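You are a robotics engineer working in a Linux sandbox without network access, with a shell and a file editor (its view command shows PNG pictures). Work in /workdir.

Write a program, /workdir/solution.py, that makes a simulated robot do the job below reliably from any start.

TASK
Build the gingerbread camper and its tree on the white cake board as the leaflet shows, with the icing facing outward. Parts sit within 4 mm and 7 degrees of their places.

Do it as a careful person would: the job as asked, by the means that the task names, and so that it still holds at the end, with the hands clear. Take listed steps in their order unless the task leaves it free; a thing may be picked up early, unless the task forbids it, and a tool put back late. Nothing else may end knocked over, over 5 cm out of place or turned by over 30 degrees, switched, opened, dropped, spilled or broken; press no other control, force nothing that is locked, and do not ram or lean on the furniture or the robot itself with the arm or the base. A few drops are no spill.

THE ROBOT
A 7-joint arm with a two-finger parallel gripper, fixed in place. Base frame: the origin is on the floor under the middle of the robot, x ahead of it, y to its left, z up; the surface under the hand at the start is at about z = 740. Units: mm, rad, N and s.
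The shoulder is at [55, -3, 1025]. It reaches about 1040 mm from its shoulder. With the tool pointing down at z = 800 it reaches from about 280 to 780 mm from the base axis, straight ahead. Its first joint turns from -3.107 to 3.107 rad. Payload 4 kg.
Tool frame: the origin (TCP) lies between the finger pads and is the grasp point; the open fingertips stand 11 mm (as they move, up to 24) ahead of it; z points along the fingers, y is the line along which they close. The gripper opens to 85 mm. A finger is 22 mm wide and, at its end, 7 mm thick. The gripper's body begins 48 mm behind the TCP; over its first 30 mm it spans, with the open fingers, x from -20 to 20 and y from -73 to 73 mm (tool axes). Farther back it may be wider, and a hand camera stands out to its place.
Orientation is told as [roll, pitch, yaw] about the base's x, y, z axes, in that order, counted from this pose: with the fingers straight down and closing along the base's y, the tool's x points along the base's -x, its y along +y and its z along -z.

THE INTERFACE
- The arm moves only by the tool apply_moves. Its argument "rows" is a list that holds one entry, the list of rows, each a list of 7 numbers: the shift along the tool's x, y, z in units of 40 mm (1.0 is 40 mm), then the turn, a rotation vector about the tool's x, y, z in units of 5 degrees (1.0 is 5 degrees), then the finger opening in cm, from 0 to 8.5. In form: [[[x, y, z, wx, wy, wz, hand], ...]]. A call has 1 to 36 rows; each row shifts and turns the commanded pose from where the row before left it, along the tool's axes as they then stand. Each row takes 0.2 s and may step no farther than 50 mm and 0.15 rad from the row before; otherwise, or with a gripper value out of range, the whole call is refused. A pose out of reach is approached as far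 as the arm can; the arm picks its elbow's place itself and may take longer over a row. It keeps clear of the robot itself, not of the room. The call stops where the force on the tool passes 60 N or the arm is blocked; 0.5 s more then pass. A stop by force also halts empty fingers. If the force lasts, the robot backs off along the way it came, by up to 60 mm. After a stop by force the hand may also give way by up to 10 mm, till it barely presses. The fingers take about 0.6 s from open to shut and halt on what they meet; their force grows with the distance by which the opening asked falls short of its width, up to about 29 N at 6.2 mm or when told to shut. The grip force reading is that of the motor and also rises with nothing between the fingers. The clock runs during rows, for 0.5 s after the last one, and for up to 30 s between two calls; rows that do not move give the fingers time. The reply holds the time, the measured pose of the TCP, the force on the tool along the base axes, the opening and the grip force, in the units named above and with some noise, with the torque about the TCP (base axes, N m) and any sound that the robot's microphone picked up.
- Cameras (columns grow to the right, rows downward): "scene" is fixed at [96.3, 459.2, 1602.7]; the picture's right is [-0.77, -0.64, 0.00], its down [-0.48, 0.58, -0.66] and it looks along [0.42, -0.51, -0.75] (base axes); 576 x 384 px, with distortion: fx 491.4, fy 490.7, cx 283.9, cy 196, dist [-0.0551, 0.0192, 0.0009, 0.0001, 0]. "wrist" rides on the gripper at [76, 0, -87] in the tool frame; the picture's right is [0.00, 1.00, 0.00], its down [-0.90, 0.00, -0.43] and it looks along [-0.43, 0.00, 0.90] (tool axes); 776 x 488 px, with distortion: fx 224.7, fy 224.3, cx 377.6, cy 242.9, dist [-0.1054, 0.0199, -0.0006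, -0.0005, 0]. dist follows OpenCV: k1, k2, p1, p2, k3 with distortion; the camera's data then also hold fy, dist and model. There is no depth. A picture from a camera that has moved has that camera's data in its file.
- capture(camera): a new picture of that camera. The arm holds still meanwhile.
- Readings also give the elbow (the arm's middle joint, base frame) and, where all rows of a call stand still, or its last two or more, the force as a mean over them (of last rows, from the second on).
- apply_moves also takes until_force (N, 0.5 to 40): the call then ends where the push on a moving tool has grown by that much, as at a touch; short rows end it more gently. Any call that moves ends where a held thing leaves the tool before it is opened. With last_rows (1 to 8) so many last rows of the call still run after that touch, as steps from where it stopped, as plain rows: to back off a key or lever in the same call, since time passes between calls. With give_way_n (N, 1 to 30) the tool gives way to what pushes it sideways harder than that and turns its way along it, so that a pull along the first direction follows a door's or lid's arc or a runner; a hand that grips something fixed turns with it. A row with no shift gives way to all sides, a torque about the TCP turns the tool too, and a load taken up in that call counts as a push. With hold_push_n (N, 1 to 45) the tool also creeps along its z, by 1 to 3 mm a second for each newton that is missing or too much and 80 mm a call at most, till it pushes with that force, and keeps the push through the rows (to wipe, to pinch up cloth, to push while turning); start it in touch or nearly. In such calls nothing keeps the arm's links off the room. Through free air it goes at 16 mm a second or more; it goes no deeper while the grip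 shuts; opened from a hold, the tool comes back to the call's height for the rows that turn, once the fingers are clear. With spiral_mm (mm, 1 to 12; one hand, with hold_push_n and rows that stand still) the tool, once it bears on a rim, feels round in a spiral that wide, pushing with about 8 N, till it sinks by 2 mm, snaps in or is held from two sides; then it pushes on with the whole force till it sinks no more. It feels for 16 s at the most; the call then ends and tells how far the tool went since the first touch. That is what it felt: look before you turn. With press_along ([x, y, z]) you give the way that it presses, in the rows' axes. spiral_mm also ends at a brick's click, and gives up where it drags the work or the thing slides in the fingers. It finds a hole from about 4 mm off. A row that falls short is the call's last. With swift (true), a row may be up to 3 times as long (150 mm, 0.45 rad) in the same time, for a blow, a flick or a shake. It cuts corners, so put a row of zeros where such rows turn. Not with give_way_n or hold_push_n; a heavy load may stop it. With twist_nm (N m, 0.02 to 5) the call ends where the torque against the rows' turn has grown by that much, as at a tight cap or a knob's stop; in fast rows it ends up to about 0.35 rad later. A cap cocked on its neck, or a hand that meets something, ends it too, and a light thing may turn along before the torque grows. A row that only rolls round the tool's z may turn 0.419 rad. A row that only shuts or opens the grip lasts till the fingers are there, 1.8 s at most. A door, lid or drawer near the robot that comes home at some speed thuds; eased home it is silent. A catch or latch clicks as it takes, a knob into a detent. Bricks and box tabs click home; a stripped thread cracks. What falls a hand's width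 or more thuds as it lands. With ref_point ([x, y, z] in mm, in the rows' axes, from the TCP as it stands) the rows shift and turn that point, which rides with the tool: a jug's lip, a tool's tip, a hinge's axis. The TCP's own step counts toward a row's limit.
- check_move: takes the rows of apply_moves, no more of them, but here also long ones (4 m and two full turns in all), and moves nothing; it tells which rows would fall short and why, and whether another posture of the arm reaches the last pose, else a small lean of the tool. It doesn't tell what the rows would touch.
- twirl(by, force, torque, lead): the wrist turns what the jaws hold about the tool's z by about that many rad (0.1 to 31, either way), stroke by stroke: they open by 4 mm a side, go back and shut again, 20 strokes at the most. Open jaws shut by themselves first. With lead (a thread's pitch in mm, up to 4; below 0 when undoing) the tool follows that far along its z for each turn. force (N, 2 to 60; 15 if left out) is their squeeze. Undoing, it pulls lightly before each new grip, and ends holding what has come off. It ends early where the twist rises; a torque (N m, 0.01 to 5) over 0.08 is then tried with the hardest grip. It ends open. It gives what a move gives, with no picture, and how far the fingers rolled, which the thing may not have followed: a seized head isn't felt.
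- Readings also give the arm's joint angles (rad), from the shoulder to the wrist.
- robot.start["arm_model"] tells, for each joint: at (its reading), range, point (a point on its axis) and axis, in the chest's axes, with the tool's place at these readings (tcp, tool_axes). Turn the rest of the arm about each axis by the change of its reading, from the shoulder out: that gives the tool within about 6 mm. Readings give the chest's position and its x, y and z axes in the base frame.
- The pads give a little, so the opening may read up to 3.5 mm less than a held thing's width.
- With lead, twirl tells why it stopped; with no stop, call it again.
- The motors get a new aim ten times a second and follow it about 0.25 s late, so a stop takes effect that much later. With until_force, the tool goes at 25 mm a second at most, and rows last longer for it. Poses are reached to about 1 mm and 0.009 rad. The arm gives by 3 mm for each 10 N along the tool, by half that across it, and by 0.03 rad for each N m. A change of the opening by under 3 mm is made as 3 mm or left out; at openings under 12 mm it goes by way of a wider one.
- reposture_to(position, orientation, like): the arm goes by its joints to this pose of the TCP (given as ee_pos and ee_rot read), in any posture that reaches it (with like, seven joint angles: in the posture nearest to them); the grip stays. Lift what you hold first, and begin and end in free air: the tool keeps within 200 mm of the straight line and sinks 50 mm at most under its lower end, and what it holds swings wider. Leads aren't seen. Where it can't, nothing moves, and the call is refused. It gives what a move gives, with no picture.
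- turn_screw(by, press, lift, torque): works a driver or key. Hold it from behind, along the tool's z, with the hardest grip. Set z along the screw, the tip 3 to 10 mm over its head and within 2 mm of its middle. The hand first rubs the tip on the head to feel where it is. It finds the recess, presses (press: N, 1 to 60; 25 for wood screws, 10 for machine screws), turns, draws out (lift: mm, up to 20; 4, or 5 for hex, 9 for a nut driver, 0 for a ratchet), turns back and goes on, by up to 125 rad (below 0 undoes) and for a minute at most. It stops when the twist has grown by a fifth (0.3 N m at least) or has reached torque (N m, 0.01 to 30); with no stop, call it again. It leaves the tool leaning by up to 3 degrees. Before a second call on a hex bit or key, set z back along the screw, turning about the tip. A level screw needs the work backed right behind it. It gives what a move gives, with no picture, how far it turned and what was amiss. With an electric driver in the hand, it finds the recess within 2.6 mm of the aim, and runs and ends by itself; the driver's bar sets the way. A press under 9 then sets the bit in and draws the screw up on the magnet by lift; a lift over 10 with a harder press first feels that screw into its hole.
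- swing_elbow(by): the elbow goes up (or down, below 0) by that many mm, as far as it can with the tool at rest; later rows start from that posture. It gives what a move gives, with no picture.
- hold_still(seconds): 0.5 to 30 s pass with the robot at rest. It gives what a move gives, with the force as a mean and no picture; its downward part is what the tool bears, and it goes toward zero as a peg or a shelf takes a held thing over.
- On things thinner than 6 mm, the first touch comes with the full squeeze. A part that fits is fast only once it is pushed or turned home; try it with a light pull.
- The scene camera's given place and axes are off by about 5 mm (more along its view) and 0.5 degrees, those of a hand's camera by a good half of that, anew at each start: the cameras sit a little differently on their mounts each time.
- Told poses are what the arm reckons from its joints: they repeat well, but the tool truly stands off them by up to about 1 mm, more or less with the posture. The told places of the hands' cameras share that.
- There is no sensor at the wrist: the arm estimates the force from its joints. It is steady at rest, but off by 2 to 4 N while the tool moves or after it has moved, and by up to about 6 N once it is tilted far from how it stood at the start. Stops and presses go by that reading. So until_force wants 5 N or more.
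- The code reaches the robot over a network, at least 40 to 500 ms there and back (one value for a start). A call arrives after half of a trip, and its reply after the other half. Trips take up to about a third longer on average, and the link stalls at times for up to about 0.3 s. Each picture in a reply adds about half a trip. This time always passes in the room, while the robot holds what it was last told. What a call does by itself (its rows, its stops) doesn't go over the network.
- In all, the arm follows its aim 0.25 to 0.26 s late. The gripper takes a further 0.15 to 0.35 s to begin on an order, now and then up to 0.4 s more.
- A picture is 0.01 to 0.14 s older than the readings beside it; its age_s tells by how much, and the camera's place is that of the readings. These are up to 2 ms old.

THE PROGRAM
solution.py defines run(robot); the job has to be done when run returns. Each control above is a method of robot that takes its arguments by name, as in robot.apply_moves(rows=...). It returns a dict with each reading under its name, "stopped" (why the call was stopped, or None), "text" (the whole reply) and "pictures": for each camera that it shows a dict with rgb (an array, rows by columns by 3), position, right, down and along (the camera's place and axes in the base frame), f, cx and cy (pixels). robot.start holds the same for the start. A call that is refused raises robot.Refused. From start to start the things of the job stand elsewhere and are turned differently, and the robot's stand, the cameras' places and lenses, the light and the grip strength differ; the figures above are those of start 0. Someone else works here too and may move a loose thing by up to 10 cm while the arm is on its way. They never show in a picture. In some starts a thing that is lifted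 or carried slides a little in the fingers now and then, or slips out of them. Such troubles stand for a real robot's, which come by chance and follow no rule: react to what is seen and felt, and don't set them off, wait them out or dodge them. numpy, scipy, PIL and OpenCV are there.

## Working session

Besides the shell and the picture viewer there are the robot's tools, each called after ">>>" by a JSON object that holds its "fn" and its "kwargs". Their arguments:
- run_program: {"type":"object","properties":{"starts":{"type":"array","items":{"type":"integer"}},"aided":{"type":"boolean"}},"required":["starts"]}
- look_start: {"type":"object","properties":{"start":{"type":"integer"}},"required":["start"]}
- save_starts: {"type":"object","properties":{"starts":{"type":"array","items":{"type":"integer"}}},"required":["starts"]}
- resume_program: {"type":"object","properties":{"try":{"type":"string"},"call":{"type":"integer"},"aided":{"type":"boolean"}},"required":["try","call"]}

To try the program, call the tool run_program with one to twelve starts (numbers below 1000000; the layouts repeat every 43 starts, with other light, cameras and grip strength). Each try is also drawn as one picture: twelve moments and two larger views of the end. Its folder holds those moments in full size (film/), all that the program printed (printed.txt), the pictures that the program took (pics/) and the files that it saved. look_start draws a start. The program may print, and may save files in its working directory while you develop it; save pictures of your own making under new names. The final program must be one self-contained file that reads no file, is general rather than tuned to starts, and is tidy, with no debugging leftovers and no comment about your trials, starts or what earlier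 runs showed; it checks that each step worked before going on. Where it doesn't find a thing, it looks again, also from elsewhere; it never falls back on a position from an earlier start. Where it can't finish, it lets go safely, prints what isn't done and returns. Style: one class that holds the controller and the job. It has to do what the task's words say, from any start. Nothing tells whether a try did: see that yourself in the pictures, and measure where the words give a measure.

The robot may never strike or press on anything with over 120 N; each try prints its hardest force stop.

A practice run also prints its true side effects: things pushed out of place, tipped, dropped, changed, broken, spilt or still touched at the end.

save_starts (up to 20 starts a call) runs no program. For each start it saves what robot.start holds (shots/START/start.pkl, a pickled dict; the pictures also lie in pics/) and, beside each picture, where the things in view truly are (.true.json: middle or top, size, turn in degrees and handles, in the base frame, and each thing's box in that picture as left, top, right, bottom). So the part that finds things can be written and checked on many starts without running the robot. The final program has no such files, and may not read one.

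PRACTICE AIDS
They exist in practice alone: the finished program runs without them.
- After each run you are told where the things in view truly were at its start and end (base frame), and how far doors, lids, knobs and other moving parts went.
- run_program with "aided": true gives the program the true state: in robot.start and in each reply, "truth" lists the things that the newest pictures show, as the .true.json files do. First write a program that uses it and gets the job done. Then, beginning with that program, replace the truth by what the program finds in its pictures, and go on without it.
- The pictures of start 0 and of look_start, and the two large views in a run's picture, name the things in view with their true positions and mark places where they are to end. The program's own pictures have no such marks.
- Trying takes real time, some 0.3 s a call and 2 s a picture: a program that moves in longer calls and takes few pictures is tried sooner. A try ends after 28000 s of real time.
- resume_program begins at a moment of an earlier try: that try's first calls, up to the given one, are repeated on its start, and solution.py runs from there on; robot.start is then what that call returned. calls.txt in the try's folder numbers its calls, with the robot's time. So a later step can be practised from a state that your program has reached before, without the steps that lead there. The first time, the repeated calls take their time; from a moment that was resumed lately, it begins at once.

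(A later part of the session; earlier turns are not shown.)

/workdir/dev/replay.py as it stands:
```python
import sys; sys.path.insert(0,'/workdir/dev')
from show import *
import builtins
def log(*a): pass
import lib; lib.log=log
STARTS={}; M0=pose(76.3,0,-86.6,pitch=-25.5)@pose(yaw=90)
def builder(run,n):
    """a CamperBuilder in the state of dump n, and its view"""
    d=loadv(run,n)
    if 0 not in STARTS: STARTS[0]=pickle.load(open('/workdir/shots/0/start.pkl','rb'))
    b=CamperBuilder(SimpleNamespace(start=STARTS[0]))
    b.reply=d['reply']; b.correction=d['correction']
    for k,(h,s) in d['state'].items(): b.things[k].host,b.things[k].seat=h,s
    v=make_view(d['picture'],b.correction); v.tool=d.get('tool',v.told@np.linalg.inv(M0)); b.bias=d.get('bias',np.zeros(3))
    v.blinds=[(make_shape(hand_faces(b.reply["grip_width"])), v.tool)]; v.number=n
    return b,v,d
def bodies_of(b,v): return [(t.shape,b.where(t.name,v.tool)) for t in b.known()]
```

>>> {"fn": "run_program", "kwargs": {"starts": [137,138,139,140,141,142,143,144,145,146,147,148], "aided": true}}

```text
start 137: the program ran to its end; ended at 754 s after 471 calls; force stops 0; side effects: none; picture: runs/049_start137/film.png
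truly, at the start (base frame, mm): slotted cake board middle [504.0, -127.0, 751.0], turned -163.0 degrees; door side cookie middle [403.0, 141.0, 801.0], turned -68.0 degrees; window side cookie middle [472.0, 169.0, 801.0], turned 112.0 degrees; end wall cookie middle [525.0, 241.0, 793.0], turned -68.0 degrees; chocolate wheel cookie middle [422.0, -399.0, 771.0], turned -76.0 degrees; end wall cookie middle [560.0, 152.0, 793.0], turned -68.0 degrees; chocolate wheel cookie middle [443.0, -488.0, 771.0], turned -76.0 degrees; roof cookie middle [628.0, -444.0, 751.0], turned 106.0 degrees; red gumdrop middle [402.0, -507.0, 772.0], turned -76.0 degrees; green gumdrop middle [376.0, -400.0, 772.0], turned -76.0 degrees; yellow gumdrop middle [389.0, -454.0, 772.0], turned -76.0 degrees; forked tree cookie middle [475.0, -386.0, 792.0], turned -76.0 degrees; pointed tree cookie middle [497.0, -475.0, 796.0], turned -76.0 degrees; large cookie holder middle [472.0, 169.0, 751.0], turned -68.0 degrees; small cookie holder middle [442.0, -441.0, 751.0], turned -76.0 degrees; leaflet middle [858.0, -191.0, 873.0], turned -84.0 degrees
truly, at the end (base frame, mm): slotted cake board middle [504.0, -127.0, 751.0], turned -163.0 degrees; door side cookie middle [528.0, -81.0, 801.0], turned -163.0 degrees; window side cookie middle [550.0, -152.0, 801.0], turned 17.0 degrees; end wall cookie middle [480.0, -134.0, 793.0], turned -73.0 degrees; chocolate wheel cookie middle [576.0, -160.0, 771.0], turned -163.0 degrees; roof cookie middle [540.0, -116.0, 855.0], turned -163.0 degrees; red gumdrop middle [588.0, -102.0, 861.0], turned -42.0 degrees; green gumdrop middle [485.0, -110.0, 861.0], turned -42.0 degrees; yellow gumdrop middle [498.0, -153.0, 861.0], turned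 -42.0 degrees; forked tree cookie middle [414.0, -154.0, 792.0], turned 17.0 degrees; pointed tree cookie middle [414.0, -153.0, 809.0], turned -73.0 degrees; large cookie holder middle [472.0, 169.0, 751.0], turned -68.0 degrees; leaflet middle [858.0, -191.0, 873.0], turned -84.0 degrees; small cookie holder middle [442.0, -441.0, 751.0], turned -76.0 degrees
The camper and its tree are built.

start 138: the program ran to its end; ended at 677 s after 416 calls; force stops 0; side effects: none; picture: runs/049_start138/film.png
truly, at the start (base frame, mm): slotted cake board middle [312.0, -374.0, 751.0], turned -123.0 degrees; door side cookie middle [589.0, -191.0, 801.0], turned -137.0 degrees; window side cookie middle [640.0, -246.0, 801.0], turned 43.0 degrees; end wall cookie middle [727.0, -268.0, 793.0], turned -137.0 degrees; chocolate wheel cookie middle [121.0, -534.0, 771.0], turned -143.0 degrees; end wall cookie middle [656.0, -334.0, 793.0], turned -137.0 degrees; chocolate wheel cookie middle [47.0, -589.0, 771.0], turned -143.0 degrees; roof cookie middle [245.0, -727.0, 751.0], turned 106.0 degrees; red gumdrop middle [13.0, -558.0, 772.0], turned -143.0 degrees; green gumdrop middle [102.0, -492.0, 772.0], turned -143.0 degrees; yellow gumdrop middle [57.0, -525.0, 772.0], turned -143.0 degrees; forked tree cookie middle [154.0, -578.0, 792.0], turned -143.0 degrees; pointed tree cookie middle [80.0, -633.0, 796.0], turned -143.0 degrees; large cookie holder middle [640.0, -246.0, 751.0], turned -137.0 degrees; leaflet middle [617.0, -650.0, 873.0], turned -144.0 degrees; camping bowl middle [711.0, -60.0, 764.0], turned -135.0 degrees
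truly, at the end (base frame, mm): slotted cake board middle [312.0, -374.0, 751.0], turned -123.0 degrees; door side cookie middle [301.0, -323.0, 801.0], turned -123.0 degrees; window side cookie middle [364.0, -362.0, 801.0], turned 57.0 degrees; end wall cookie middle [365.0, -290.0, 793.0], turned 148.0 degrees; chocolate wheel cookie middle [300.0, -295.0, 771.0], turned -122.0 degrees; roof cookie middle [332.0, -342.0, 855.0], turned -123.0 degrees; red gumdrop middle [359.0, -300.0, 861.0], turned -93.0 degrees; green gumdrop middle [286.0, -372.0, 861.0], turned -123.0 degrees; yellow gumdrop middle [324.0, -397.0, 861.0], turned -123.0 degrees; forked tree cookie middle [262.0, -452.0, 792.0], turned -122.0 degrees; pointed tree cookie middle [262.0, -452.0, 809.0], turned -32.0 degrees; large cookie holder middle [640.0, -246.0, 751.0], turned -137.0 degrees; leaflet middle [617.0, -650.0, 873.0], turned -144.0 degrees; small cookie holder middle [90.0, -569.0, 751.0], turned -143.0 degrees
The camper and its tree are built.

start 139: the program ran to its end; ended at 607 s after 390 calls; force stops 0; side effects: none; picture: runs/049_start139/film.png
truly, at the start (base frame, mm): slotted cake board middle [239.0, -461.0, 751.0], turned -51.0 degrees; door side cookie middle [372.0, -181.0, 801.0], turned -143.0 degrees; window side cookie middle [417.0, -241.0, 801.0], turned 37.0 degrees; end wall cookie middle [501.0, -271.0, 793.0], turned -143.0 degrees; chocolate wheel cookie middle [37.0, -532.0, 771.0], turned -124.0 degrees; end wall cookie middle [425.0, -329.0, 793.0], turned -143.0 degrees; chocolate wheel cookie middle [-14.0, -609.0, 771.0], turned -124.0 degrees; roof cookie middle [147.0, -740.0, 751.0], turned -140.0 degrees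; red gumdrop middle [-56.0, -591.0, 772.0], turned -124.0 degrees; green gumdrop middle [5.0, -500.0, 772.0], turned -124.0 degrees; yellow gumdrop middle [-26.0, -546.0, 772.0], turned -124.0 degrees; forked tree cookie middle [83.0, -563.0, 792.0], turned -124.0 degrees; pointed tree cookie middle [32.0, -639.0, 796.0], turned -124.0 degrees; large cookie holder middle [417.0, -241.0, 751.0], turned -143.0 degrees; camping bowl middle [605.0, -95.0, 764.0], turned -135.0 degrees; leaflet middle [497.0, -622.0, 873.0], turned -130.0 degrees
truly, at the end (base frame, mm): slotted cake board middle [239.0, -461.0, 751.0], turned -51.0 degrees; door side cookie middle [186.0, -456.0, 801.0], turned -51.0 degrees; window side cookie middle [244.0, -409.0, 801.0], turned 129.0 degrees; end wall cookie middle [175.0, -384.0, 793.0], turned -140.0 degrees; chocolate wheel cookie middle [161.0, -448.0, 771.0], turned 130.0 degrees; roof cookie middle [215.0, -433.0, 856.0], turned -51.0 degrees; red gumdrop middle [183.0, -394.0, 861.0], turned -111.0 degrees; green gumdrop middle [230.0, -486.0, 861.0], turned -110.0 degrees; yellow gumdrop middle [264.0, -458.0, 861.0], turned -111.0 degrees; forked tree cookie middle [298.0, -532.0, 792.0], turned -51.0 degrees; pointed tree cookie middle [298.0, -532.0, 809.0], turned -140.0 degrees; leaflet middle [497.0, -622.0, 873.0], turned -130.0 degrees; large cookie holder middle [417.0, -241.0, 751.0], turned -143.0 degrees; small cookie holder middle [20.0, -576.0, 751.0], turned -124.0 degrees
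The camper and its tree are built.

start 140: the program ran to its end; ended at 620 s after 393 calls; force stops 0; side effects: none; picture: runs/049_start140/film.png
truly, at the start (base frame, mm): slotted cake board middle [295.0, -442.0, 751.0], turned 121.0 degrees; door side cookie middle [428.0, -181.0, 801.0], turned -110.0 degrees; window side cookie middle [499.0, -207.0, 801.0], turned 70.0 degrees; end wall cookie middle [586.0, -188.0, 793.0], turned -110.0 degrees; chocolate wheel cookie middle [83.0, -540.0, 771.0], turned -119.0 degrees; end wall cookie middle [553.0, -278.0, 793.0], turned -110.0 degrees; chocolate wheel cookie middle [38.0, -621.0, 771.0], turned -119.0 degrees; roof cookie middle [222.0, -725.0, 751.0], turned 43.0 degrees; red gumdrop middle [-5.0, -607.0, 772.0], turned -119.0 degrees; green gumdrop middle [48.0, -510.0, 772.0], turned -119.0 degrees; yellow gumdrop middle [21.0, -559.0, 772.0], turned -119.0 degrees; forked tree cookie middle [131.0, -567.0, 792.0], turned -119.0 degrees; pointed tree cookie middle [87.0, -647.0, 796.0], turned -119.0 degrees; large cookie holder middle [499.0, -207.0, 751.0], turned -110.0 degrees; camping bowl middle [675.0, -96.0, 764.0], turned -135.0 degrees; camping bowl middle [679.0, 49.0, 764.0], turned -135.0 degrees
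truly, at the end (base frame, mm): slotted cake board middle [295.0, -442.0, 751.0], turned 121.0 degrees; door side cookie middle [345.0, -454.0, 801.0], turned 121.0 degrees; window side cookie middle [282.0, -493.0, 801.0], turned -59.0 degrees; chocolate wheel cookie middle [281.0, -520.0, 771.0], turned 121.0 degrees; roof cookie middle [314.0, -474.0, 855.0], turned 121.0 degrees; red gumdrop middle [340.0, -516.0, 861.0], turned -88.0 degrees; green gumdrop middle [307.0, -419.0, 861.0], turned -88.0 degrees; yellow gumdrop middle [269.0, -443.0, 861.0], turned -88.0 degrees; forked tree cookie middle [247.0, -362.0, 792.0], turned -59.0 degrees; pointed tree cookie middle [246.0, -362.0, 809.0], turned -149.0 degrees; leaflet middle [610.0, -642.0, 873.0], turned -139.0 degrees; large cookie holder middle [499.0, -207.0, 751.0], turned -110.0 degrees; small cookie holder middle [69.0, -585.0, 751.0], turned -119.0 degrees
The camper and its tree are built.

start 141: the program ran to its end; ended at 595 s after 399 calls; force stops 0; side effects: none; picture: runs/049_start141/film.png
truly, at the start (base frame, mm): slotted cake board middle [296.0, -442.0, 751.0], turned 128.0 degrees; door side cookie middle [478.0, -114.0, 801.0], turned -125.0 degrees; window side cookie middle [539.0, -157.0, 801.0], turned 55.0 degrees; end wall cookie middle [628.0, -162.0, 793.0], turned -125.0 degrees; chocolate wheel cookie middle [138.0, -550.0, 771.0], turned -147.0 degrees; end wall cookie middle [572.0, -240.0, 793.0], turned -125.0 degrees; chocolate wheel cookie middle [61.0, -601.0, 771.0], turned -147.0 degrees; roof cookie middle [246.0, -731.0, 751.0], turned -135.0 degrees; red gumdrop middle [29.0, -568.0, 772.0], turned -147.0 degrees; green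 gumdrop middle [121.0, -508.0, 772.0], turned -147.0 degrees; yellow gumdrop middle [75.0, -538.0, 772.0], turned -147.0 degrees; forked tree cookie middle [168.0, -596.0, 792.0], turned -147.0 degrees; pointed tree cookie middle [91.0, -647.0, 796.0], turned -147.0 degrees; large cookie holder middle [539.0, -157.0, 751.0], turned -125.0 degrees; leaflet middle [592.0, -578.0, 873.0], turned -124.0 degrees
truly, at the end (base frame, mm): slotted cake board middle [296.0, -442.0, 751.0], turned 128.0 degrees; door side cookie middle [348.0, -448.0, 801.0], turned 128.0 degrees; window side cookie middle [290.0, -494.0, 801.0], turned -52.0 degrees; chocolate wheel cookie middle [291.0, -521.0, 771.0], turned 128.0 degrees; roof cookie middle [319.0, -472.0, 855.0], turned 128.0 degrees; red gumdrop middle [350.0, -511.0, 861.0], turned -113.0 degrees; green gumdrop middle [306.0, -419.0, 861.0], turned -113.0 degrees; yellow gumdrop middle [271.0, -446.0, 861.0], turned -112.0 degrees; forked tree cookie middle [239.0, -368.0, 792.0], turned -52.0 degrees; pointed tree cookie middle [239.0, -368.0, 809.0], turned -142.0 degrees; leaflet middle [592.0, -578.0, 873.0], turned -124.0 degrees; small cookie holder middle [105.0, -584.0, 751.0], turned -147.0 degrees; large cookie holder middle [539.0, -157.0, 751.0], turned -125.0 degrees
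The camper and its tree are built.

start 142: the program ran to its end; ended at 908 s after 529 calls; force stops 0; side effects: none; picture: runs/049_start142/film.png
truly, at the start (base frame, mm): slotted cake board middle [322.0, -493.0, 751.0], turned 139.0 degrees; door side cookie middle [522.0, -187.0, 801.0], turned -161.0 degrees; window side cookie middle [546.0, -258.0, 801.0], turned 19.0 degrees; end wall cookie middle [615.0, -314.0, 793.0], turned -161.0 degrees; chocolate wheel cookie middle [124.0, -604.0, 771.0], turned -100.0 degrees; end wall cookie middle [524.0, -345.0, 793.0], turned -161.0 degrees; chocolate wheel cookie middle [108.0, -695.0, 771.0], turned -100.0 degrees; roof cookie middle [274.0, -832.0, 751.0], turned -23.0 degrees; red gumdrop middle [62.0, -696.0, 772.0], turned -100.0 degrees; green gumdrop middle [81.0, -587.0, 772.0], turned -100.0 degrees; yellow gumdrop middle [72.0, -641.0, 772.0], turned -100.0 degrees; forked tree cookie middle [178.0, -614.0, 792.0], turned -100.0 degrees; pointed tree cookie middle [162.0, -704.0, 796.0], turned -100.0 degrees
truly, at the end (base frame, mm): slotted cake board middle [322.0, -493.0, 751.0], turned 139.0 degrees; door side cookie middle [375.0, -490.0, 801.0], turned 139.0 degrees; window side cookie middle [325.0, -545.0, 801.0], turned -41.0 degrees; end wall cookie middle [304.0, -476.0, 793.0], turned -131.0 degrees; chocolate wheel cookie middle [401.0, -492.0, 771.0], turned 139.0 degrees; roof cookie middle [350.0, -517.0, 855.0], turned 139.0 degrees; red gumdrop middle [388.0, -549.0, 861.0], turned -80.0 degrees; green gumdrop middle [327.0, -467.0, 861.0], turned -70.0 degrees; yellow gumdrop middle [297.0, -502.0, 861.0], turned -71.0 degrees; forked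 tree cookie middle [252.0, -431.0, 792.0], turned -41.0 degrees; pointed tree cookie middle [252.0, -432.0, 809.0], turned -131.0 degrees; leaflet middle [647.0, -656.0, 873.0], turned -119.0 degrees; large cookie holder middle [546.0, -258.0, 751.0], turned -161.0 degrees; small cookie holder middle [126.0, -651.0, 751.0], turned -100.0 degrees
The camper and its tree are built.

start 143: the program ran to its end; ended at 645 s after 419 calls; force stops 0; side effects: none; picture: runs/049_start143/film.png
truly, at the start (base frame, mm): slotted cake board middle [311.0, -438.0, 751.0], turned -89.0 degrees; door side cookie middle [499.0, -204.0, 801.0], turned -121.0 degrees; window side cookie middle [563.0, -243.0, 801.0], turned 59.0 degrees; end wall cookie middle [652.0, -241.0, 793.0], turned -121.0 degrees; chocolate wheel cookie middle [82.0, -575.0, 771.0], turned -138.0 degrees; end wall cookie middle [602.0, -323.0, 793.0], turned -121.0 degrees; chocolate wheel cookie middle [14.0, -637.0, 771.0], turned -138.0 degrees; roof cookie middle [167.0, -765.0, 751.0], turned -55.0 degrees; red gumdrop middle [-23.0, -610.0, 772.0], turned -138.0 degrees; green gumdrop middle [58.0, -536.0, 772.0], turned -138.0 degrees; yellow gumdrop middle [17.0, -573.0, 772.0], turned -138.0 degrees; forked tree cookie middle [119.0, -616.0, 792.0], turned -138.0 degrees; pointed tree cookie middle [51.0, -678.0, 796.0], turned -138.0 degrees; small cookie holder middle [54.0, -613.0, 751.0], turned -138.0 degrees
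truly, at the end (base frame, mm): slotted cake board middle [311.0, -438.0, 751.0], turned -89.0 degrees; door side cookie middle [273.0, -402.0, 801.0], turned -89.0 degrees; window side cookie middle [347.0, -401.0, 801.0], turned 91.0 degrees; chocolate wheel cookie middle [362.0, -379.0, 771.0], turned -89.0 degrees; end wall cookie middle [310.0, -339.0, 793.0], turned -179.0 degrees; chocolate wheel cookie middle [257.0, -381.0, 771.0], turned -89.0 degrees; roof cookie middle [311.0, -402.0, 855.0], turned -89.0 degrees; red gumdrop middle [311.0, -351.0, 861.0], turned -88.0 degrees; green gumdrop middle [291.0, -452.0, 861.0], turned -120.0 degrees; yellow gumdrop middle [334.0, -451.0, 861.0], turned -88.0 degrees; forked tree cookie middle [313.0, -531.0, 792.0], turned -89.0 degrees; pointed tree cookie middle [313.0, -532.0, 809.0], turned 1.0 degrees; leaflet middle [525.0, -687.0, 873.0], turned -136.0 degrees; large cookie holder middle [563.0, -243.0, 751.0], turned -121.0 degrees; small cookie holder middle [54.0, -613.0, 751.0], turned -138.0 degrees
The camper and its tree are built.

start 144: the program ran to its end; ended at 619 s after 385 calls; force stops 0; side effects: none; picture: runs/049_start144/film.png
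truly, at the start (base frame, mm): slotted cake board middle [379.0, -303.0, 751.0], turned -147.0 degrees; door side cookie middle [528.0, -65.0, 801.0], turned -116.0 degrees; window side cookie middle [595.0, -97.0, 801.0], turned 64.0 degrees; end wall cookie middle [684.0, -86.0, 793.0], turned -116.0 degrees; chocolate wheel cookie middle [135.0, -389.0, 771.0], turned -143.0 degrees; end wall cookie middle [642.0, -173.0, 793.0], turned -116.0 degrees; chocolate wheel cookie middle [62.0, -445.0, 771.0], turned -143.0 degrees; roof cookie middle [235.0, -623.0, 751.0], turned -83.0 degrees; red gumdrop middle [28.0, -414.0, 772.0], turned -143.0 degrees; green gumdrop middle [116.0, -348.0, 772.0], turned -143.0 degrees; yellow gumdrop middle [72.0, -381.0, 772.0], turned -143.0 degrees; forked tree cookie middle [169.0, -433.0, 792.0], turned -143.0 degrees; pointed tree cookie middle [95.0, -489.0, 796.0], turned -143.0 degrees; small cookie holder middle [105.0, -425.0, 751.0], turned -143.0 degrees
truly, at the end (base frame, mm): slotted cake board middle [379.0, -303.0, 751.0], turned -147.0 degrees; door side cookie middle [389.0, -251.0, 801.0], turned -147.0 degrees; window side cookie middle [430.0, -314.0, 801.0], turned 33.0 degrees; end wall cookie middle [358.0, -316.0, 793.0], turned -57.0 degrees; chocolate wheel cookie middle [399.0, -227.0, 771.0], turned -147.0 degrees; roof cookie middle [409.0, -283.0, 855.0], turned -147.0 degrees; red gumdrop middle [452.0, -255.0, 861.0], turned -88.0 degrees; green gumdrop middle [355.0, -291.0, 861.0], turned -118.0 degrees; yellow gumdrop middle [379.0, -329.0, 861.0], turned -117.0 degrees; forked tree cookie middle [300.0, -353.0, 792.0], turned 33.0 degrees; pointed tree cookie middle [300.0, -353.0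, 809.0], turned -57.0 degrees; leaflet middle [579.0, -496.0, 873.0], turned -143.0 degrees; large cookie holder middle [595.0, -97.0, 751.0], turned -116.0 degrees; small cookie holder middle [105.0, -425.0, 751.0], turned -143.0 degrees
The camper and its tree are built.

start 145: the program ran to its end; ended at 607 s after 404 calls; force stops 0; side effects: none; picture: runs/049_start145/film.png
truly, at the start (base frame, mm): slotted cake board middle [517.0, -146.0, 751.0], turned -103.0 degrees; door side cookie middle [513.0, 161.0, 801.0], turned -100.0 degrees; window side cookie middle [587.0, 148.0, 801.0], turned 80.0 degrees; end wall cookie middle [669.0, 182.0, 793.0], turned -100.0 degrees; chocolate wheel cookie middle [389.0, -399.0, 771.0], turned -94.0 degrees; end wall cookie middle [652.0, 87.0, 793.0], turned -100.0 degrees; chocolate wheel cookie middle [383.0, -491.0, 771.0], turned -94.0 degrees; roof cookie middle [581.0, -492.0, 751.0], turned 178.0 degrees; red gumdrop middle [337.0, -497.0, 772.0], turned -94.0 degrees; green gumdrop middle [344.0, -387.0, 772.0], turned -94.0 degrees; yellow gumdrop middle [341.0, -442.0, 772.0], turned -94.0 degrees; forked tree cookie middle [444.0, -403.0, 792.0], turned -94.0 degrees; pointed tree cookie middle [437.0, -494.0, 796.0], turned -94.0 degrees; small cookie holder middle [396.0, -446.0, 751.0], turned -94.0 degrees; leaflet middle [769.0, -210.0, 873.0], turned -91.0 degrees
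truly, at the end (base frame, mm): slotted cake board middle [517.0, -146.0, 751.0], turned -103.0 degrees; door side cookie middle [489.0, -101.0, 801.0], turned -103.0 degrees; window side cookie middle [561.0, -117.0, 801.0], turned 77.0 degrees; end wall cookie middle [511.0, -170.0, 793.0], turned -13.0 degrees; chocolate wheel cookie middle [479.0, -76.0, 771.0], turned -102.0 degrees; roof cookie middle [525.0, -109.0, 855.0], turned -103.0 degrees; red gumdrop middle [537.0, -60.0, 861.0], turned -43.0 degrees; green gumdrop middle [492.0, -153.0, 861.0], turned -43.0 degrees; yellow gumdrop middle [535.0, -163.0, 861.0], turned -43.0 degrees; forked tree cookie middle [496.0, -237.0, 792.0], turned -103.0 degrees; pointed tree cookie middle [496.0, -236.0, 809.0], turned -13.0 degrees; leaflet middle [769.0, -210.0, 873.0], turned -91.0 degrees; large cookie holder middle [587.0, 148.0, 751.0], turned -100.0 degrees; small cookie holder middle [396.0, -446.0, 751.0], turned -94.0 degrees
The camper and its tree are built.

start 146: the program ran to its end; ended at 397 s after 192 calls; force stops 0; side effects: gb end1 broken; picture: runs/049_start146/film.png
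truly, at the start (base frame, mm): slotted cake board middle [435.0, -393.0, 751.0], turned -29.0 degrees; door side cookie middle [609.0, -222.0, 801.0], turned -124.0 degrees; window side cookie middle [671.0, -264.0, 801.0], turned 56.0 degrees; end wall cookie middle [760.0, -266.0, 793.0], turned -124.0 degrees; chocolate wheel cookie middle [212.0, -517.0, 771.0], turned -145.0 degrees; end wall cookie middle [706.0, -346.0, 793.0], turned -124.0 degrees; chocolate wheel cookie middle [136.0, -569.0, 771.0], turned -145.0 degrees; roof cookie middle [363.0, -644.0, 751.0], turned 67.0 degrees; red gumdrop middle [103.0, -537.0, 772.0], turned -145.0 degrees; green gumdrop middle [194.0, -475.0, 772.0], turned -145.0 degrees; yellow gumdrop middle [148.0, -506.0, 772.0], turned -145.0 degrees; forked tree cookie middle [243.0, -562.0, 792.0], turned -145.0 degrees; pointed tree cookie middle [167.0, -614.0, 796.0], turned -145.0 degrees; small cookie holder middle [180.0, -551.0, 751.0], turned -145.0 degrees
truly, at the end (base frame, mm): slotted cake board middle [435.0, -393.0, 751.0], turned -29.0 degrees; door side cookie middle [609.0, -222.0, 801.0], turned -124.0 degrees; window side cookie middle [671.0, -264.0, 801.0], turned 56.0 degrees; end wall cookie middle [760.0, -266.0, 793.0], turned -124.0 degrees; chocolate wheel cookie middle [409.0, -319.0, 771.0], turned 151.0 degrees; end wall cookie middle [-3465.0, 7778.0, -59969.0], turned -125.0 degrees; chocolate wheel cookie middle [358.0, -412.0, 771.0], turned 151.0 degrees; roof cookie middle [363.0, -644.0, 751.0], turned 67.0 degrees; red gumdrop middle [103.0, -537.0, 772.0], turned -145.0 degrees; green gumdrop middle [194.0, -475.0, 772.0], turned -145.0 degrees; yellow gumdrop middle [148.0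, -506.0, 772.0], turned -145.0 degrees; forked tree cookie middle [243.0, -562.0, 792.0], turned -145.0 degrees; pointed tree cookie middle [167.0, -614.0, 796.0], turned -145.0 degrees; large cookie holder middle [671.0, -264.0, 751.0], turned -124.0 degrees; camping bowl middle [781.0, -60.0, 764.0], turned -135.0 degrees; camping bowl middle [926.0, -57.0, 764.0], turned -135.0 degrees
Stopped: the rear wall could not be seated.
Not done: rear wall, front wall, window side, door side, roof, yellow gumdrop, green gumdrop, red gumdrop, forked tree, pointed tree.

start 147: the program ran to its end; ended at 817 s after 469 calls; force stops 0; side effects: none; picture: runs/049_start147/film.png
truly, at the start (base frame, mm): slotted cake board middle [370.0, -495.0, 751.0], turned 108.0 degrees; door side cookie middle [496.0, -230.0, 801.0], turned -134.0 degrees; window side cookie middle [551.0, -282.0, 801.0], turned 46.0 degrees; end wall cookie middle [638.0, -299.0, 793.0], turned -134.0 degrees; chocolate wheel cookie middle [201.0, -644.0, 771.0], turned -154.0 degrees; end wall cookie middle [572.0, -368.0, 793.0], turned -134.0 degrees; chocolate wheel cookie middle [118.0, -684.0, 771.0], turned -154.0 degrees; roof cookie middle [305.0, -836.0, 751.0], turned -156.0 degrees; red gumdrop middle [90.0, -648.0, 772.0], turned -154.0 degrees; green gumdrop middle [189.0, -600.0, 772.0], turned -154.0 degrees; yellow gumdrop middle [140.0, -624.0, 772.0], turned -154.0 degrees; forked tree cookie middle [225.0, -693.0, 792.0], turned -154.0 degrees; pointed tree cookie middle [142.0, -734.0, 796.0], turned -154.0 degrees; small cookie holder middle [164.0, -673.0, 751.0], turned -154.0 degrees
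truly, at the end (base frame, mm): slotted cake board middle [370.0, -495.0, 751.0], turned 108.0 degrees; door side cookie middle [416.0, -518.0, 801.0], turned 108.0 degrees; window side cookie middle [346.0, -541.0, 801.0], turned -72.0 degrees; end wall cookie middle [362.0, -471.0, 793.0], turned -162.0 degrees; chocolate wheel cookie middle [338.0, -567.0, 771.0], turned -72.0 degrees; chocolate wheel cookie middle [438.0, -534.0, 771.0], turned -72.0 degrees; roof cookie middle [381.0, -530.0, 855.0], turned 109.0 degrees; red gumdrop middle [397.0, -577.0, 861.0], turned -132.0 degrees; green gumdrop middle [386.0, -475.0, 861.0], turned -132.0 degrees; yellow gumdrop middle [344.0, -489.0, 861.0], turned -132.0 degrees; forked tree cookie middle [340.0, -406.0, 792.0], turned -72.0 degrees; pointed tree cookie middle [340.0, -406.0, 809.0], turned 18.0 degrees; large cookie holder middle [551.0, -282.0, 751.0], turned -134.0 degrees; leaflet middle [658.0, -702.0, 873.0], turned -126.0 degrees; small cookie holder middle [164.0, -673.0, 751.0], turned -154.0 degrees
The camper and its tree are built.

start 148: the program ran to its end; ended at 515 s after 275 calls; force stops 0; side effects: none; picture: runs/049_start148/film.png
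truly, at the start (base frame, mm): slotted cake board middle [287.0, -540.0, 751.0], turned -61.0 degrees; door side cookie middle [501.0, -235.0, 801.0], turned -140.0 degrees; window side cookie middle [549.0, -293.0, 801.0], turned 40.0 degrees; end wall cookie middle [634.0, -320.0, 793.0], turned -140.0 degrees; chocolate wheel cookie middle [83.0, -617.0, 771.0], turned -126.0 degrees; end wall cookie middle [561.0, -381.0, 793.0], turned -140.0 degrees; chocolate wheel cookie middle [30.0, -692.0, 771.0], turned -126.0 degrees; roof cookie middle [251.0, -836.0, 751.0], turned -108.0 degrees; red gumdrop middle [-12.0, -673.0, 772.0], turned -126.0 degrees; green gumdrop middle [52.0, -583.0, 772.0], turned -126.0 degrees; yellow gumdrop middle [20.0, -628.0, 772.0], turned -126.0 degrees; forked tree cookie middle [128.0, -649.0, 792.0], turned -126.0 degrees; pointed tree cookie middle [75.0, -724.0, 796.0], turned -126.0 degrees; small cookie holder middle [65.0, -660.0, 751.0], turned -126.0 degrees; large cookie holder middle [549.0, -293.0, 751.0], turned -140.0 degrees
truly, at the end (base frame, mm): slotted cake board middle [287.0, -540.0, 751.0], turned -61.0 degrees; door side cookie middle [237.0, -525.0, 801.0], turned -61.0 degrees; window side cookie middle [301.0, -489.0, 801.0], turned 119.0 degrees; end wall cookie middle [299.0, -562.0, 793.0], turned 29.0 degrees; chocolate wheel cookie middle [305.0, -463.0, 771.0], turned 119.0 degrees; end wall cookie middle [239.0, -453.0, 793.0], turned -151.0 degrees; roof cookie middle [280.0, -881.0, 751.0], turned -109.0 degrees; red gumdrop middle [-12.0, -673.0, 772.0], turned -126.0 degrees; green gumdrop middle [52.0, -583.0, 772.0], turned -126.0 degrees; yellow gumdrop middle [20.0, -628.0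, 772.0], turned -126.0 degrees; forked tree cookie middle [128.0, -649.0, 792.0], turned -126.0 degrees; pointed tree cookie middle [75.0, -724.0, 796.0], turned -126.0 degrees; small cookie holder middle [65.0, -660.0, 751.0], turned -126.0 degrees; leaflet middle [610.0, -720.0, 873.0], turned -141.0 degrees
Stopped: the roof could not be seated.
Not done: roof, yellow gumdrop, green gumdrop, red gumdrop, forked tree, pointed tree.
```

```bash
cd /workdir; python dev/judge.py '049_*' | cut -c1-200; sed -n '/STEP rear/,$p' runs/049_start146/log.txt | cut -c1-170 | head -50
```

```text
049_start137 OK worst 1.6 closings 32 maxF 3.3 views 100
049_start138 OK worst 1.4 closings 22 maxF 4.1 views 100
049_start139 OK worst 1.7 closings 21 maxF 6.2 views 100
049_start140 OK worst 1.1 closings 22 maxF 6.3 views 100
049_start141 OK worst 1.0 closings 20 maxF 7.5 views 100
     [green gumdrop] ring height 0.52 share 0.71 NOTE
     [red gumdrop] ring height 0.53 share 0.72 NOTE
049_start142 OK worst 1.2 closings 33 maxF 3.5 views 119
     [red gumdrop] PICK FAILED
     [red gumdrop] NOTE upright
049_start143 OK worst 1.9 closings 21 maxF 7.2 views 100
049_start144 OK worst 1.3 closings 21 maxF 6.8 views 100
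049_start145 OK worst 1.3 closings 19 maxF 3.9 views 100
049_start146 BAD end wall absent; end wall absent; window side off 262 yaw 95 tilt 0; door side off 291 yaw 95 tilt 0; roof off 291 yaw 96 tilt 0; yellow off 345 yaw 0 tilt 0; green off 264 yaw 0 tilt
     [rear wall] HEARD ['heard: crash'] 191.8
     [rear wall] PICK FAILED
     [rear wall] PICK FAILED
     [rear wall] PICK FAILED
     [rear wall] PICK FAILED
     [rear wall] PICK FAILED
     [rear wall] PICK FAILED
     [rear wall] PICK FAILED
     [rear wall] PICK FAILED
     [rear wall] PICK FAILED
049_start147 OK worst 1.4 closings 28 maxF 4.5 views 113
     [roof] PICK FAILED
049_start148 BAD roof off 383 yaw 48 tilt 2; yellow off 318 yaw 0 tilt 0; green off 240 yaw 0 tilt 0; red gum off 343 yaw 0 tilt 0; forked off 206 yaw 65 tilt 0; pointed off 277 yaw 25 tilt 0 worst 38
     [roof] PICK FAILED
     [roof] GAVE UP the roof could not be seated
STEP rear wall 171.1
   plan rear wall: cost 14.7 cake board heading 180 pitch 20 lean -1.5 goal 0
   v24 fit large holder: [-0.52  0.43  0.07] +-[0.09 0.06 0.06] share 0.84 n 910 colour 0.54 area 38534 least 0.81
   v24 fit rear wall: [0.11 0.11] +-[0.21 0.18] share 0.87 n 71 colour 0.71 area 857 least 0.78
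   v25 fit large holder: [-0.1   0.1  -0.05] +-[0.09 0.05 0.05] share 0.81 n 894 colour 0.59 area 51969 least 0.73
   v25 fit rear wall: [-0.47  0.08] +-[0.3  0.15] share 0.87 n 39 colour 0.74 area 1149 least 0.83
   v26 fit rear wall: [-0.1  0.1] +-[0.16 0.09] share 0.85 n 55 colour 0.70 area 2344 least 0.70
   HEARD ['heard: crash'] 191.8
   grip asked 6.55 gap 6.8 force 0.1 [0.8, -1.3, -0.1]
   grip asked 6.20 gap 6.1 force 0.2 [0.7, -1.2, 0.0]
   grip asked 6.15 gap 6.1 force 0.1 [0.7, -1.3, 0.0]
   PICK FAILED
   v27 fit large holder: [ 0.34 -0.42 -0.05] +-[0.09 0.06 0.05] share 0.78 n 682 colour 0.54 area 34274 least 0.67
   v28 fit large holder: [-0.72  0.52 -0.02] +-[0.1  0.07 0.07] share 0.76 n 587 colour 0.47 area 56484 least 0.66
   v28 fit rear wall: [-0.06  0.84] +-[0.95 0.27] share 0.34 n 19 colour 0.38 area 1105 least 0.07
   v29 fit large holder: [ 0.39  0.09 -0.02] +-[0.09 0.07 0.07] share 0.83 n 696 colour 0.57 area 27315 least 0.78
   v29 fit rear wall: [-0.08 -0.14] +-[0.95 0.24] share 0.41 n 18 colour 0.71 area 887 least 0.20
   plan rear wall: cost 24.6 cake board heading 180 pitch 20 lean -1.5 goal 0
   v30 fit large holder: [ 0.38 -0.23  0.11] +-[0.09 0.07 0.06] share 0.77 n 837 colour 0.49 area 37800 least 0.72
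   v30 fit rear wall: [ 0.77 -1.57] +-[0.27 0.24] share 0.60 n 32 colour 0.28 area 850 least 0.53
   PICK FAILED
   v31 fit large holder: [ 0.12 -0.26 -0.09] +-[0.09 0.06 0.05] share 0.79 n 682 colour 0.62 area 34473 least 0.63
   v32 fit large holder: [-0.83  0.42 -0.1 ] +-[0.1  0.07 0.07] share 0.75 n 590 colour 0.49 area 56532 least 0.64
   v32 fit rear wall: [-0.37  0.77] +-[0.62 0.23] share 0.31 n 21 colour 0.39 area 1086 least 0.24
   v33 fit large holder: [0.51 0.07 0.05] +-[0.09 0.07 0.07] share 0.84 n 701 colour 0.49 area 27299 least 0.80
   v33 fit rear wall: [-0.54 -0.01] +-[0.54 0.22] share 0.44 n 20 colour 0.59 area 890 least 0.34
   plan rear wall: cost 23.4 cake board heading 180 pitch 20 lean -1.5 goal 0
   v34 fit large holder: [-0.15 -0.25  0.1 ] +-[0.1  0.07 0.06] share 0.76 n 836 colour 0.53 area 37867 least 0.71
   v34 fit rear wall: [ 0.85 -1.92] +-[0.28 0.27] share 0.46 n 35 colour 0.28 area 834 least 0.42
   PICK FAILED
   v35 fit large holder: [ 0.54 -0.36 -0.06] +-[0.09 0.07 0.05] share 0.79 n 673 colour 0.62 area 34364 least 0.66
   v36 fit large holder: [-0.99  0.45 -0.01] +-[0.1  0.07 0.07] share 0.75 n 592 colour 0.45 area 56581 least 0.64
   v36 fit rear wall: [-0.38  1.11] +-[0.67 0.28] share 0.35 n 21 colour 0.38 area 1125 least 0.16
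   v37 fit large holder: [ 0.64 -0.07 -0.  ] +-[0.09 0.07 0.06] share 0.84 n 710 colour 0.53 area 27350 least 0.79
   v37 fit rear wall: [0.   0.08] +-[0.98 0.22] share 0.43 n 23 colour 0.66 area 929 least 0.07
   plan rear wall: cost 20.5 cake board heading 180 pitch 20 lean -1.5 goal 0
   v38 fit large holder: [-0.01 -0.01  0.16] +-[0.1  0.07 0.06] share 0.75 n 825 colour 0.56 area 37903 least 0.68
   v38 fit rear wall: [-1.51  0.74] +-[0.3  0.32] share 0.44 n 33 colour 0.36 area 839 least 0.29
   PICK FAILED
   v39 fit large holder: [ 0.2  -0.58 -0.08] +-[0.09 0.07 0.05] share 0.78 n 674 colour 0.56 area 34512 least 0.67
   v40 fit large holder: [-0.71  0.77 -0.1 ] +-[0.09 0.07 0.07] share 0.75 n 602 colour 0.50 area 56676 least 0.64
   v40 fit rear wall: [-0.65  1.27] +-[0.58 0.23] share 0.48 n 32 colour 0.41 area 1139 least 0.39
   v41 fit large holder: [ 0.48 -0.17 -0.01] +-[0.09 0.07 0.06] share 0.84 n 701 colour 0.55 area 27334 least 0.81
   v41 fit rear wall: [-0.34  0.07] +-[0.68 0.22] share 0.49 n 23 colour 0.67 area 901 least 0.20
   plan rear wall: cost 19.5 cake board heading 180 pitch 20 lean -1.5 goal 0
   v42 fit large holder: [ 0.01 -0.05  0.31] +-[0.1  0.07 0.06] share 0.76 n 842 colour 0.53 area 37805 least 0.65
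   v42 fit rear wall: [ 0.75 -0.93] +-[0.31 0.33] share 0.48 n 33 colour 0.29 area 845 least 0.26
   PICK FAILED
   v43 fit large holder: [ 0.21 -0.19 -0.27] +-[0.09 0.07 0.05] share 0.80 n 691 colour 0.58 area 34413 least 0.68
   v44 fit large holder: [-0.68  0.46 -0.09] +-[0.1  0.07 0.07] share 0.76 n 594 colour 0.45 area 56218 least 0.65
```

```bash
cd /workdir; sed -n '/STEP roof/,$p' runs/049_start148/log.txt | cut -c1-170 | head -40; grep -c . runs/049_start148/log.txt; grep -h "grip asked" runs/049_start146/log.txt | head -12
```

```text
STEP roof 311.3
   plan roof: cost 4.9 cake board heading 0 pitch 38 lean 0 goal 0
   v50 fit roof: [ 0.67 -0.05  0.08] +-[0.11 0.14 0.14] share 0.93 n 408 colour 0.83 area 8366 least 0.89
   v51 fit roof: [1.74 3.07 2.1 ] +-[0.24 0.32 0.38] share 0.08 n 39 colour 0.35 area 16206 least 0.05
   PICK FAILED
   v52 fit roof: [0.52 3.91 2.5 ] +-[0.37 0.31 0.47] share 0.08 n 56 colour 0.36 area 13022 least 0.05
   search roof: [ 281.  -880.2  740.    -0.    -0.  -109.2] merit 0.72
   v54 fit roof: [-0.28  0.14 -0.  ] +-[0.07 0.07 0.09] share 0.90 n 643 colour 0.83 area 18046 least 0.87
   plan roof: cost 7.0 large holder heading 0 pitch 54 lean 0 goal 4
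   v55 fit roof: [ 0.61 -0.12  0.17] +-[0.13 0.13 0.17] share 0.92 n 386 colour 0.81 area 8349 least 0.90
   v56 fit roof: [-0.43 -0.09 -0.09] +-[0.1  0.12 0.13] share 0.78 n 361 colour 0.84 area 12858 least 0.67
   v57 fit roof: [-0.03 -0.36] +-[0.09 0.08] share 0.75 n 402 colour 0.76 area 17987 least 0.63
   grip asked 25.55 gap 26.0 force 0.1 [1.0, 0.1, 0.4]
   grip asked 24.20 gap 26.0 force 6.8 [0.9, 0.3, 0.4]
   closed 26.0 6.8 [0.9, 0.3, 0.4] [ 0.7  -0.02 -0.36  0.23 -0.32  0.12]
   lifted 26.0 6.9 [0.9, 1.1, -0.9]
   v58 fit roof: [-0.15  0.11  0.42 -0.51  0.19] +-[0.43 0.08 0.26 0.45 0.14] share 0.79 n 420 colour 0.75 area 15734 least 0.43
   v59 fit roof: [-0.2   0.03 -0.57  0.43 -0.07] +-[0.39 0.08 0.25 0.41 0.14] share 0.78 n 419 colour 0.69 area 15813 least 0.45
   v59 fit large holder: [-1.27 -0.05 -0.23] +-[2.63 3.13 1.86] share 1.00 n 13 colour 0.94 area 131 least 1.00
   v60 fit large holder: [-0.69 -0.38 -0.  ] +-[0.12 0.12 0.09] share 0.94 n 287 colour 0.97 area 24957 least 0.91
   v61 fit roof: [-0.52  0.03  0.45  0.43  0.04] +-[0.41 0.08 0.28 0.43 0.14] share 0.76 n 397 colour 0.76 area 15777 least 0.52
   v61 fit large holder: [0. 0. 0.] +-[10. 10.  5.] share 0.00 n 0 colour 0.00 area 0 least 0.00
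   v62 fit large holder: [0.11 0.28 0.04] +-[0.12 0.12 0.09] share 0.95 n 291 colour 0.97 area 24773 least 0.93
   v63 fit roof: [-0.62 -0.02 -0.18  0.64 -0.05] +-[0.33 0.08 0.24 0.34 0.15] share 0.73 n 389 colour 0.76 area 15761 least 0.52
   v63 fit large holder: [0. 0. 0.] +-[10. 10.  5.] share 0.00 n 0 colour 0.00 area 0 least 0.00
   v64 fit large holder: [ 0.05 -0.13 -0.01] +-[0.12 0.13 0.09] share 0.93 n 287 colour 0.96 area 25075 least 0.92
   v65 fit roof: [-0.31  0.09  0.19  0.2   0.01] +-[0.3  0.08 0.24 0.32 0.15] share 0.72 n 394 colour 0.75 area 15725 least 0.52
   v65 fit large holder: [0. 0. 0.] +-[10. 10.  5.] share 0.00 n 0 colour 0.00 area 0 least 0.00
   v66 fit large holder: [ 0.41  0.26 -0.03] +-[0.12 0.12 0.09] share 0.92 n 281 colour 0.96 area 24936 least 0.88
   v67 fit roof: [ 0.13  0.02  0.02 -0.39  0.2 ] +-[0.39 0.08 0.25 0.42 0.15] share 0.76 n 413 colour 0.75 area 15618 least 0.52
   v67 fit large holder: [0. 0. 0.] +-[10. 10.  5.] share 0.00 n 0 colour 0.00 area 0 least 0.00
   v68 fit large holder: [-0.66 -0.29  0.03] +-[0.12 0.12 0.09] share 0.94 n 288 colour 0.97 area 25003 least 0.91
   v69 fit roof: [ 1.94  0.1   0.45 -2.43 -0.08] +-[0.34 0.08 0.26 0.35 0.15] share 0.74 n 391 colour 0.73 area 15604 least 0.47
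   v69 fit large holder: [0. 0. 0.] +-[10. 10.  5.] share 0.00 n 0 colour 0.00 area 0 least 0.00
   v70 fit large holder: [ 0.34  0.11 -0.02] +-[0.12 0.12 0.09] share 0.94 n 288 colour 0.97 area 25235 least 0.91
   v71 fit roof: [-2.54 -0.02 -0.2   2.73 -0.02] +-[0.31 0.08 0.24 0.34 0.15] share 0.73 n 393 colour 0.76 area 15584 least 0.56
   v71 fit large holder: [0. 0. 0.] +-[10. 10.  5.] share 0.00 n 0 colour 0.00 area 0 least 0.00
   v72 fit large holder: [-0.24 -0.17  0.02] +-[0.12 0.12 0.09] share 0.92 n 282 colour 0.97 area 25004 least 0.90
   v73 fit roof: [-0.1  -0.02  0.12 -0.04  0.04] +-[0.31 0.08 0.24 0.33 0.14] share 0.73 n 397 colour 0.75 area 15573 least 0.54
   v73 fit large holder: [0. 0. 0.] +-[10. 10.  5.] share 0.00 n 0 colour 0.00 area 0 least 0.00
150
   grip asked 43.55 gap 43.9 force 2.2 [0.0, 0.1, 0.3]
   grip asked 42.93 gap 43.9 force 2.9 [0.2, 0.1, 0.1]
   grip asked 43.55 gap 43.9 force 0.4 [-1.2, 0.1, -0.5]
   grip asked 42.93 gap 43.9 force 2.1 [-1.3, 0.0, -0.8]
   grip asked 6.55 gap 6.8 force 0.1 [0.8, -1.3, -0.1]
   grip asked 6.20 gap 6.1 force 0.2 [0.7, -1.2, 0.0]
   grip asked 6.15 gap 6.1 force 0.1 [0.7, -1.3, 0.0]
```

```bash
cd /workdir; grep -A12 -E "plan .* lean -?1.5" runs/0[2-4]*/log.txt | grep -E "plan |grip asked|closed|HEARD|lifted" | grep -v 049_start146 | sed 's#runs/##; s#/log.txt##' | cut -c1-150 | head -70
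```

```text
021_start9:   plan front wall: cost 5.1 heading 0 pitch 0 lean 1.5 goal 0 stretch -7 -260
021_start9-   grip asked 6.25 gap 6.8 force 0.2 [1.6, 1.3, 0.5]
021_start9-   grip asked 6.15 gap 6.8 force 2.4 [1.5, 1.4, 0.7]
021_start9-   closed 6.8 2.4 [1.5, 1.4, 0.7] [-0.14  0.34  0.17 -0.41 -0.12 -0.06]
021_start9-   lifted 6.8 3.0 [1.0, 0.4, 1.2]
025_start17:   plan rear wall: cost 19.5 heading 180 pitch 20 lean -1.5 goal 0 stretch 1 -222
025_start17-   grip asked 6.55 gap 7.1 force 0.0 [-1.6, -0.6, -1.2]
025_start17-   grip asked 6.22 gap 7.1 force 1.5 [-2.0, -0.2, -0.9]
025_start17-   grip asked 6.13 gap 6.9 force 2.7 [-1.7, -0.3, -0.9]
025_start17-   closed 6.9 2.7 [-1.7, -0.3, -0.9] [ 0.15 -0.33 -0.07  0.1   0.22  0.38]
025_start17-   lifted 6.9 3.2 [-1.7, -1.0, -0.8]
025_start17:   plan front wall: cost 10.3 heading 180 pitch 30 lean -1.5 goal 0 stretch -3 -187
025_start17-   grip asked 6.55 gap 6.9 force 4.9 [-5.1, -0.9, -1.4]
025_start17-   closed 6.9 4.9 [-5.1, -0.9, -1.4] [-0.4  -0.88 -0.18 -0.06  0.31  0.12]
025_start17-   lifted 6.9 4.2 [-3.5, -2.0, -2.1]
026_start9:   plan front wall: cost 5.1 heading 0 pitch 0 lean 1.5 goal 0 stretch -7 -260
026_start9-   grip asked 6.55 gap 7.1 force 4.1 [-0.6, 0.7, 1.3]
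026_start9-   closed 7.1 4.1 [-0.6, 0.7, 1.3] [ 0.11  0.39 -0.71  0.1  -0.12 -0.14]
026_start9-   lifted 6.8 4.1 [-1.1, -1.2, -0.4]
034_start52:   plan front wall: cost 5.1 heading 0 pitch 0 lean 1.5 goal 0 stretch -7 -260
034_start52-   grip asked 6.55 gap 7.0 force 2.9 [-3.2, 2.5, 0.4]
034_start52-   closed 7.0 2.9 [-3.2, 2.5, 0.4] [-0.   -0.15 -0.09 -0.18  0.06 -0.04]
034_start52-   lifted 6.7 2.9 [-2.2, 0.0, -2.7]
035_start17:   plan rear wall: cost 21.3 cake board heading 180 pitch 20 lean -1.5 goal 0
035_start17-   grip asked 6.55 gap 7.1 force 0.0 [-1.2, -0.4, -1.4]
035_start17-   grip asked 6.20 gap 7.1 force 0.9 [-1.3, -0.3, -1.5]
035_start17-   grip asked 6.15 gap 6.9 force 3.3 [-1.3, -0.6, -1.5]
035_start17-   closed 6.9 3.3 [-1.3, -0.6, -1.5] [ 0.18  0.49 -0.58 -0.3   0.01 -0.32]
035_start17-   lifted 6.9 3.0 [-1.3, -0.6, -1.4]
035_start17:   plan front wall: cost 10.4 cake board heading 180 pitch 30 lean -1.5 goal 0
035_start17-   grip asked 6.55 gap 7.1 force 4.6 [-1.6, 0.2, 0.4]
035_start17-   closed 7.1 4.6 [-1.6, 0.2, 0.4] [-0.5   0.69  0.13 -0.11 -0.03  0.08]
035_start17-   lifted 6.9 4.6 [-1.6, -0.9, -2.4]
041_start60:   plan rear wall: cost 10.7 cake board heading 180 pitch 20 lean -1.5 goal 0
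041_start60-   grip asked 6.55 gap 7.2 force 2.5 [1.2, -0.7, 4.3]
041_start60-   closed 6.8 2.6 [1.3, -0.7, 4.3] [ 0.15  0.47  0.33  0.    0.   -0.03]
041_start60-   lifted 6.8 2.8 [0.0, -1.2, 0.7]
041_start60:   plan front wall: cost 10.0 cake board heading 180 pitch 30 lean -1.5 goal 0
041_start60-   grip asked 6.55 gap 6.8 force 2.8 [0.9, 0.6, 2.5]
041_start60-   closed 6.8 2.9 [0.9, 0.7, 2.6] [ 0.    0.15  0.06 -0.16 -0.14 -0.04]
041_start60-   lifted 6.8 2.2 [-0.5, 1.2, 1.9]
045_start95:   plan front wall: cost 4.7 cake board heading 0 pitch 0 lean 1.5 goal 0
045_start95-   grip asked 6.55 gap 7.6 force 0.0 [0.0, 2.0, 0.5]
045_start95-   grip asked 6.20 gap 7.2 force 0.6 [-0.2, 1.9, 0.6]
045_start95-   grip asked 6.15 gap 7.2 force 2.3 [-0.7, 2.2, 0.4]
045_start95-   grip asked 6.09 gap 6.8 force 3.6 [-0.8, 1.8, 0.3]
045_start95-   closed 6.8 3.6 [-0.8, 1.8, 0.3] [-0.5  -0.5   0.35  0.18 -0.12 -0.22]
045_start95-   lifted 6.8 3.6 [-0.3, 1.2, -0.7]
047_start103:   plan rear wall: cost 10.9 cake board heading 180 pitch 20 lean -1.5 goal 0
047_start103-   grip asked 6.55 gap 7.5 force 0.1 [1.7, -0.9, -1.0]
047_start103-   grip asked 6.20 gap 7.2 force 0.4 [1.7, -0.9, -0.9]
047_start103-   grip asked 6.15 gap 7.2 force 1.6 [0.9, -1.1, -0.6]
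047_start103-   grip asked 6.09 gap 7.2 force 3.5 [1.6, -1.6, -0.1]
047_start103-   closed 7.2 3.5 [1.6, -1.6, -0.1] [-0.48  0.54  0.76  0.03  0.12 -0.11]
047_start103-   lifted 6.9 2.8 [-0.3, -1.3, -1.3]
047_start103:   plan front wall: cost 10.1 cake board heading 180 pitch 30 lean -1.5 goal 0
047_start103-   grip asked 6.55 gap 6.9 force 3.7 [2.4, -0.1, -0.5]
047_start103-   closed 6.9 3.7 [2.4, -0.1, -0.5] [ 0.07  0.53 -0.61 -0.36 -0.08 -0.19]
047_start103-   lifted 6.9 3.7 [-0.9, 0.4, -1.4]
047_start95:   plan front wall: cost 4.7 cake board heading 0 pitch 0 lean 1.5 goal 0
047_start95-   grip asked 6.55 gap 7.2 force 5.3 [0.4, 0.5, 0.8]
047_start95-   closed 7.2 5.3 [0.4, 0.5, 0.8] [-0.03 -0.24  0.29  0.01  0.12  0.12]
047_start95-   lifted 6.8 4.7 [1.6, 0.2, -0.3]
049_start138:   plan front wall: cost 4.5 cake board heading 0 pitch 0 lean 1.5 goal 0
049_start138-   grip asked 6.55 gap 7.2 force 2.2 [0.3, 0.3, 0.5]
049_start138-   closed 7.2 2.6 [0.1, 0.4, 0.6] [-0.   -0.23  0.14  0.07 -0.   -0.14]
049_start138-   lifted 6.8 2.7 [-0.4, 0.6, -0.1]
```

```bash
cd /workdir; cat tmp/g7.py; awk '$2>183 && $2<197' runs/049_start146/calls.txt; python dev/show.py 049_start146 c 25 26 27; cat dev/show.py | head -50
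```

```text
import sys; sys.path.insert(0,'/workdir/dev')
from replay import *
run,name,a,b=sys.argv[1],sys.argv[2],int(sys.argv[3]),int(sys.argv[4])
for n in range(a,b+1):
    try: bb,v,d=builder(run,n)
    except Exception as e: break
    ts=[t for t in d['truth'] if name in t['name']]; r=[t for t in d['truth'] if 'roof' in t['name']]
    print(n,d['by'],[(t['centre'],t['tilt']) for t in ts],bb.things[name].host,moved(bb.where(name,v.tool),[0,0,9.7]).round(1),[(t['centre'],t['yaw'],t['tilt']) for t in r],bb.where('roof')[:3,3].round(1))
92 184.2 s apply_moves
93 186.0 s apply_moves
94 187.0 s apply_moves
95 188.1 s apply_moves
96 189.1 s apply_moves
97 189.4 s capture
98 191.8 s apply_moves
99 193.3 s apply_moves
100 194.7 s apply_moves
101 196.1 s apply_moves
import sys; sys.path.insert(0,'/workdir/dev')
from lib import *
def loadv(run,n):
    d=pickle.load(open(glob.glob(f'/workdir/runs/{run}*')[0]+f'/v{n:03d}.pkl','rb'))
    d['picture']['rgb']=cv2.imdecode(d['picture']['rgb'],1)
    return d
def raw(run,n,crop=(240,150,520,360),s=1.85):
    d=loadv(run,n); im=d['picture']['rgb']
    if crop: im=im[crop[1]:crop[3],crop[0]:crop[2]]
    im=cv2.resize((255*(im/255)**.7).astype(np.uint8),None,fx=s,fy=s,interpolation=cv2.INTER_CUBIC)
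    cv2.putText(im,f"{n} {d['by']}",(4,16),0,.55,(255,255,0),1); return im
if __name__=='__main__':
    run=sys.argv[1]; full=sys.argv[2]=='f'
    ns=[int(a) for a in sys.argv[3:]]
    tile([raw(run,n,None,1) if full else raw(run,n) for n in ns])
```

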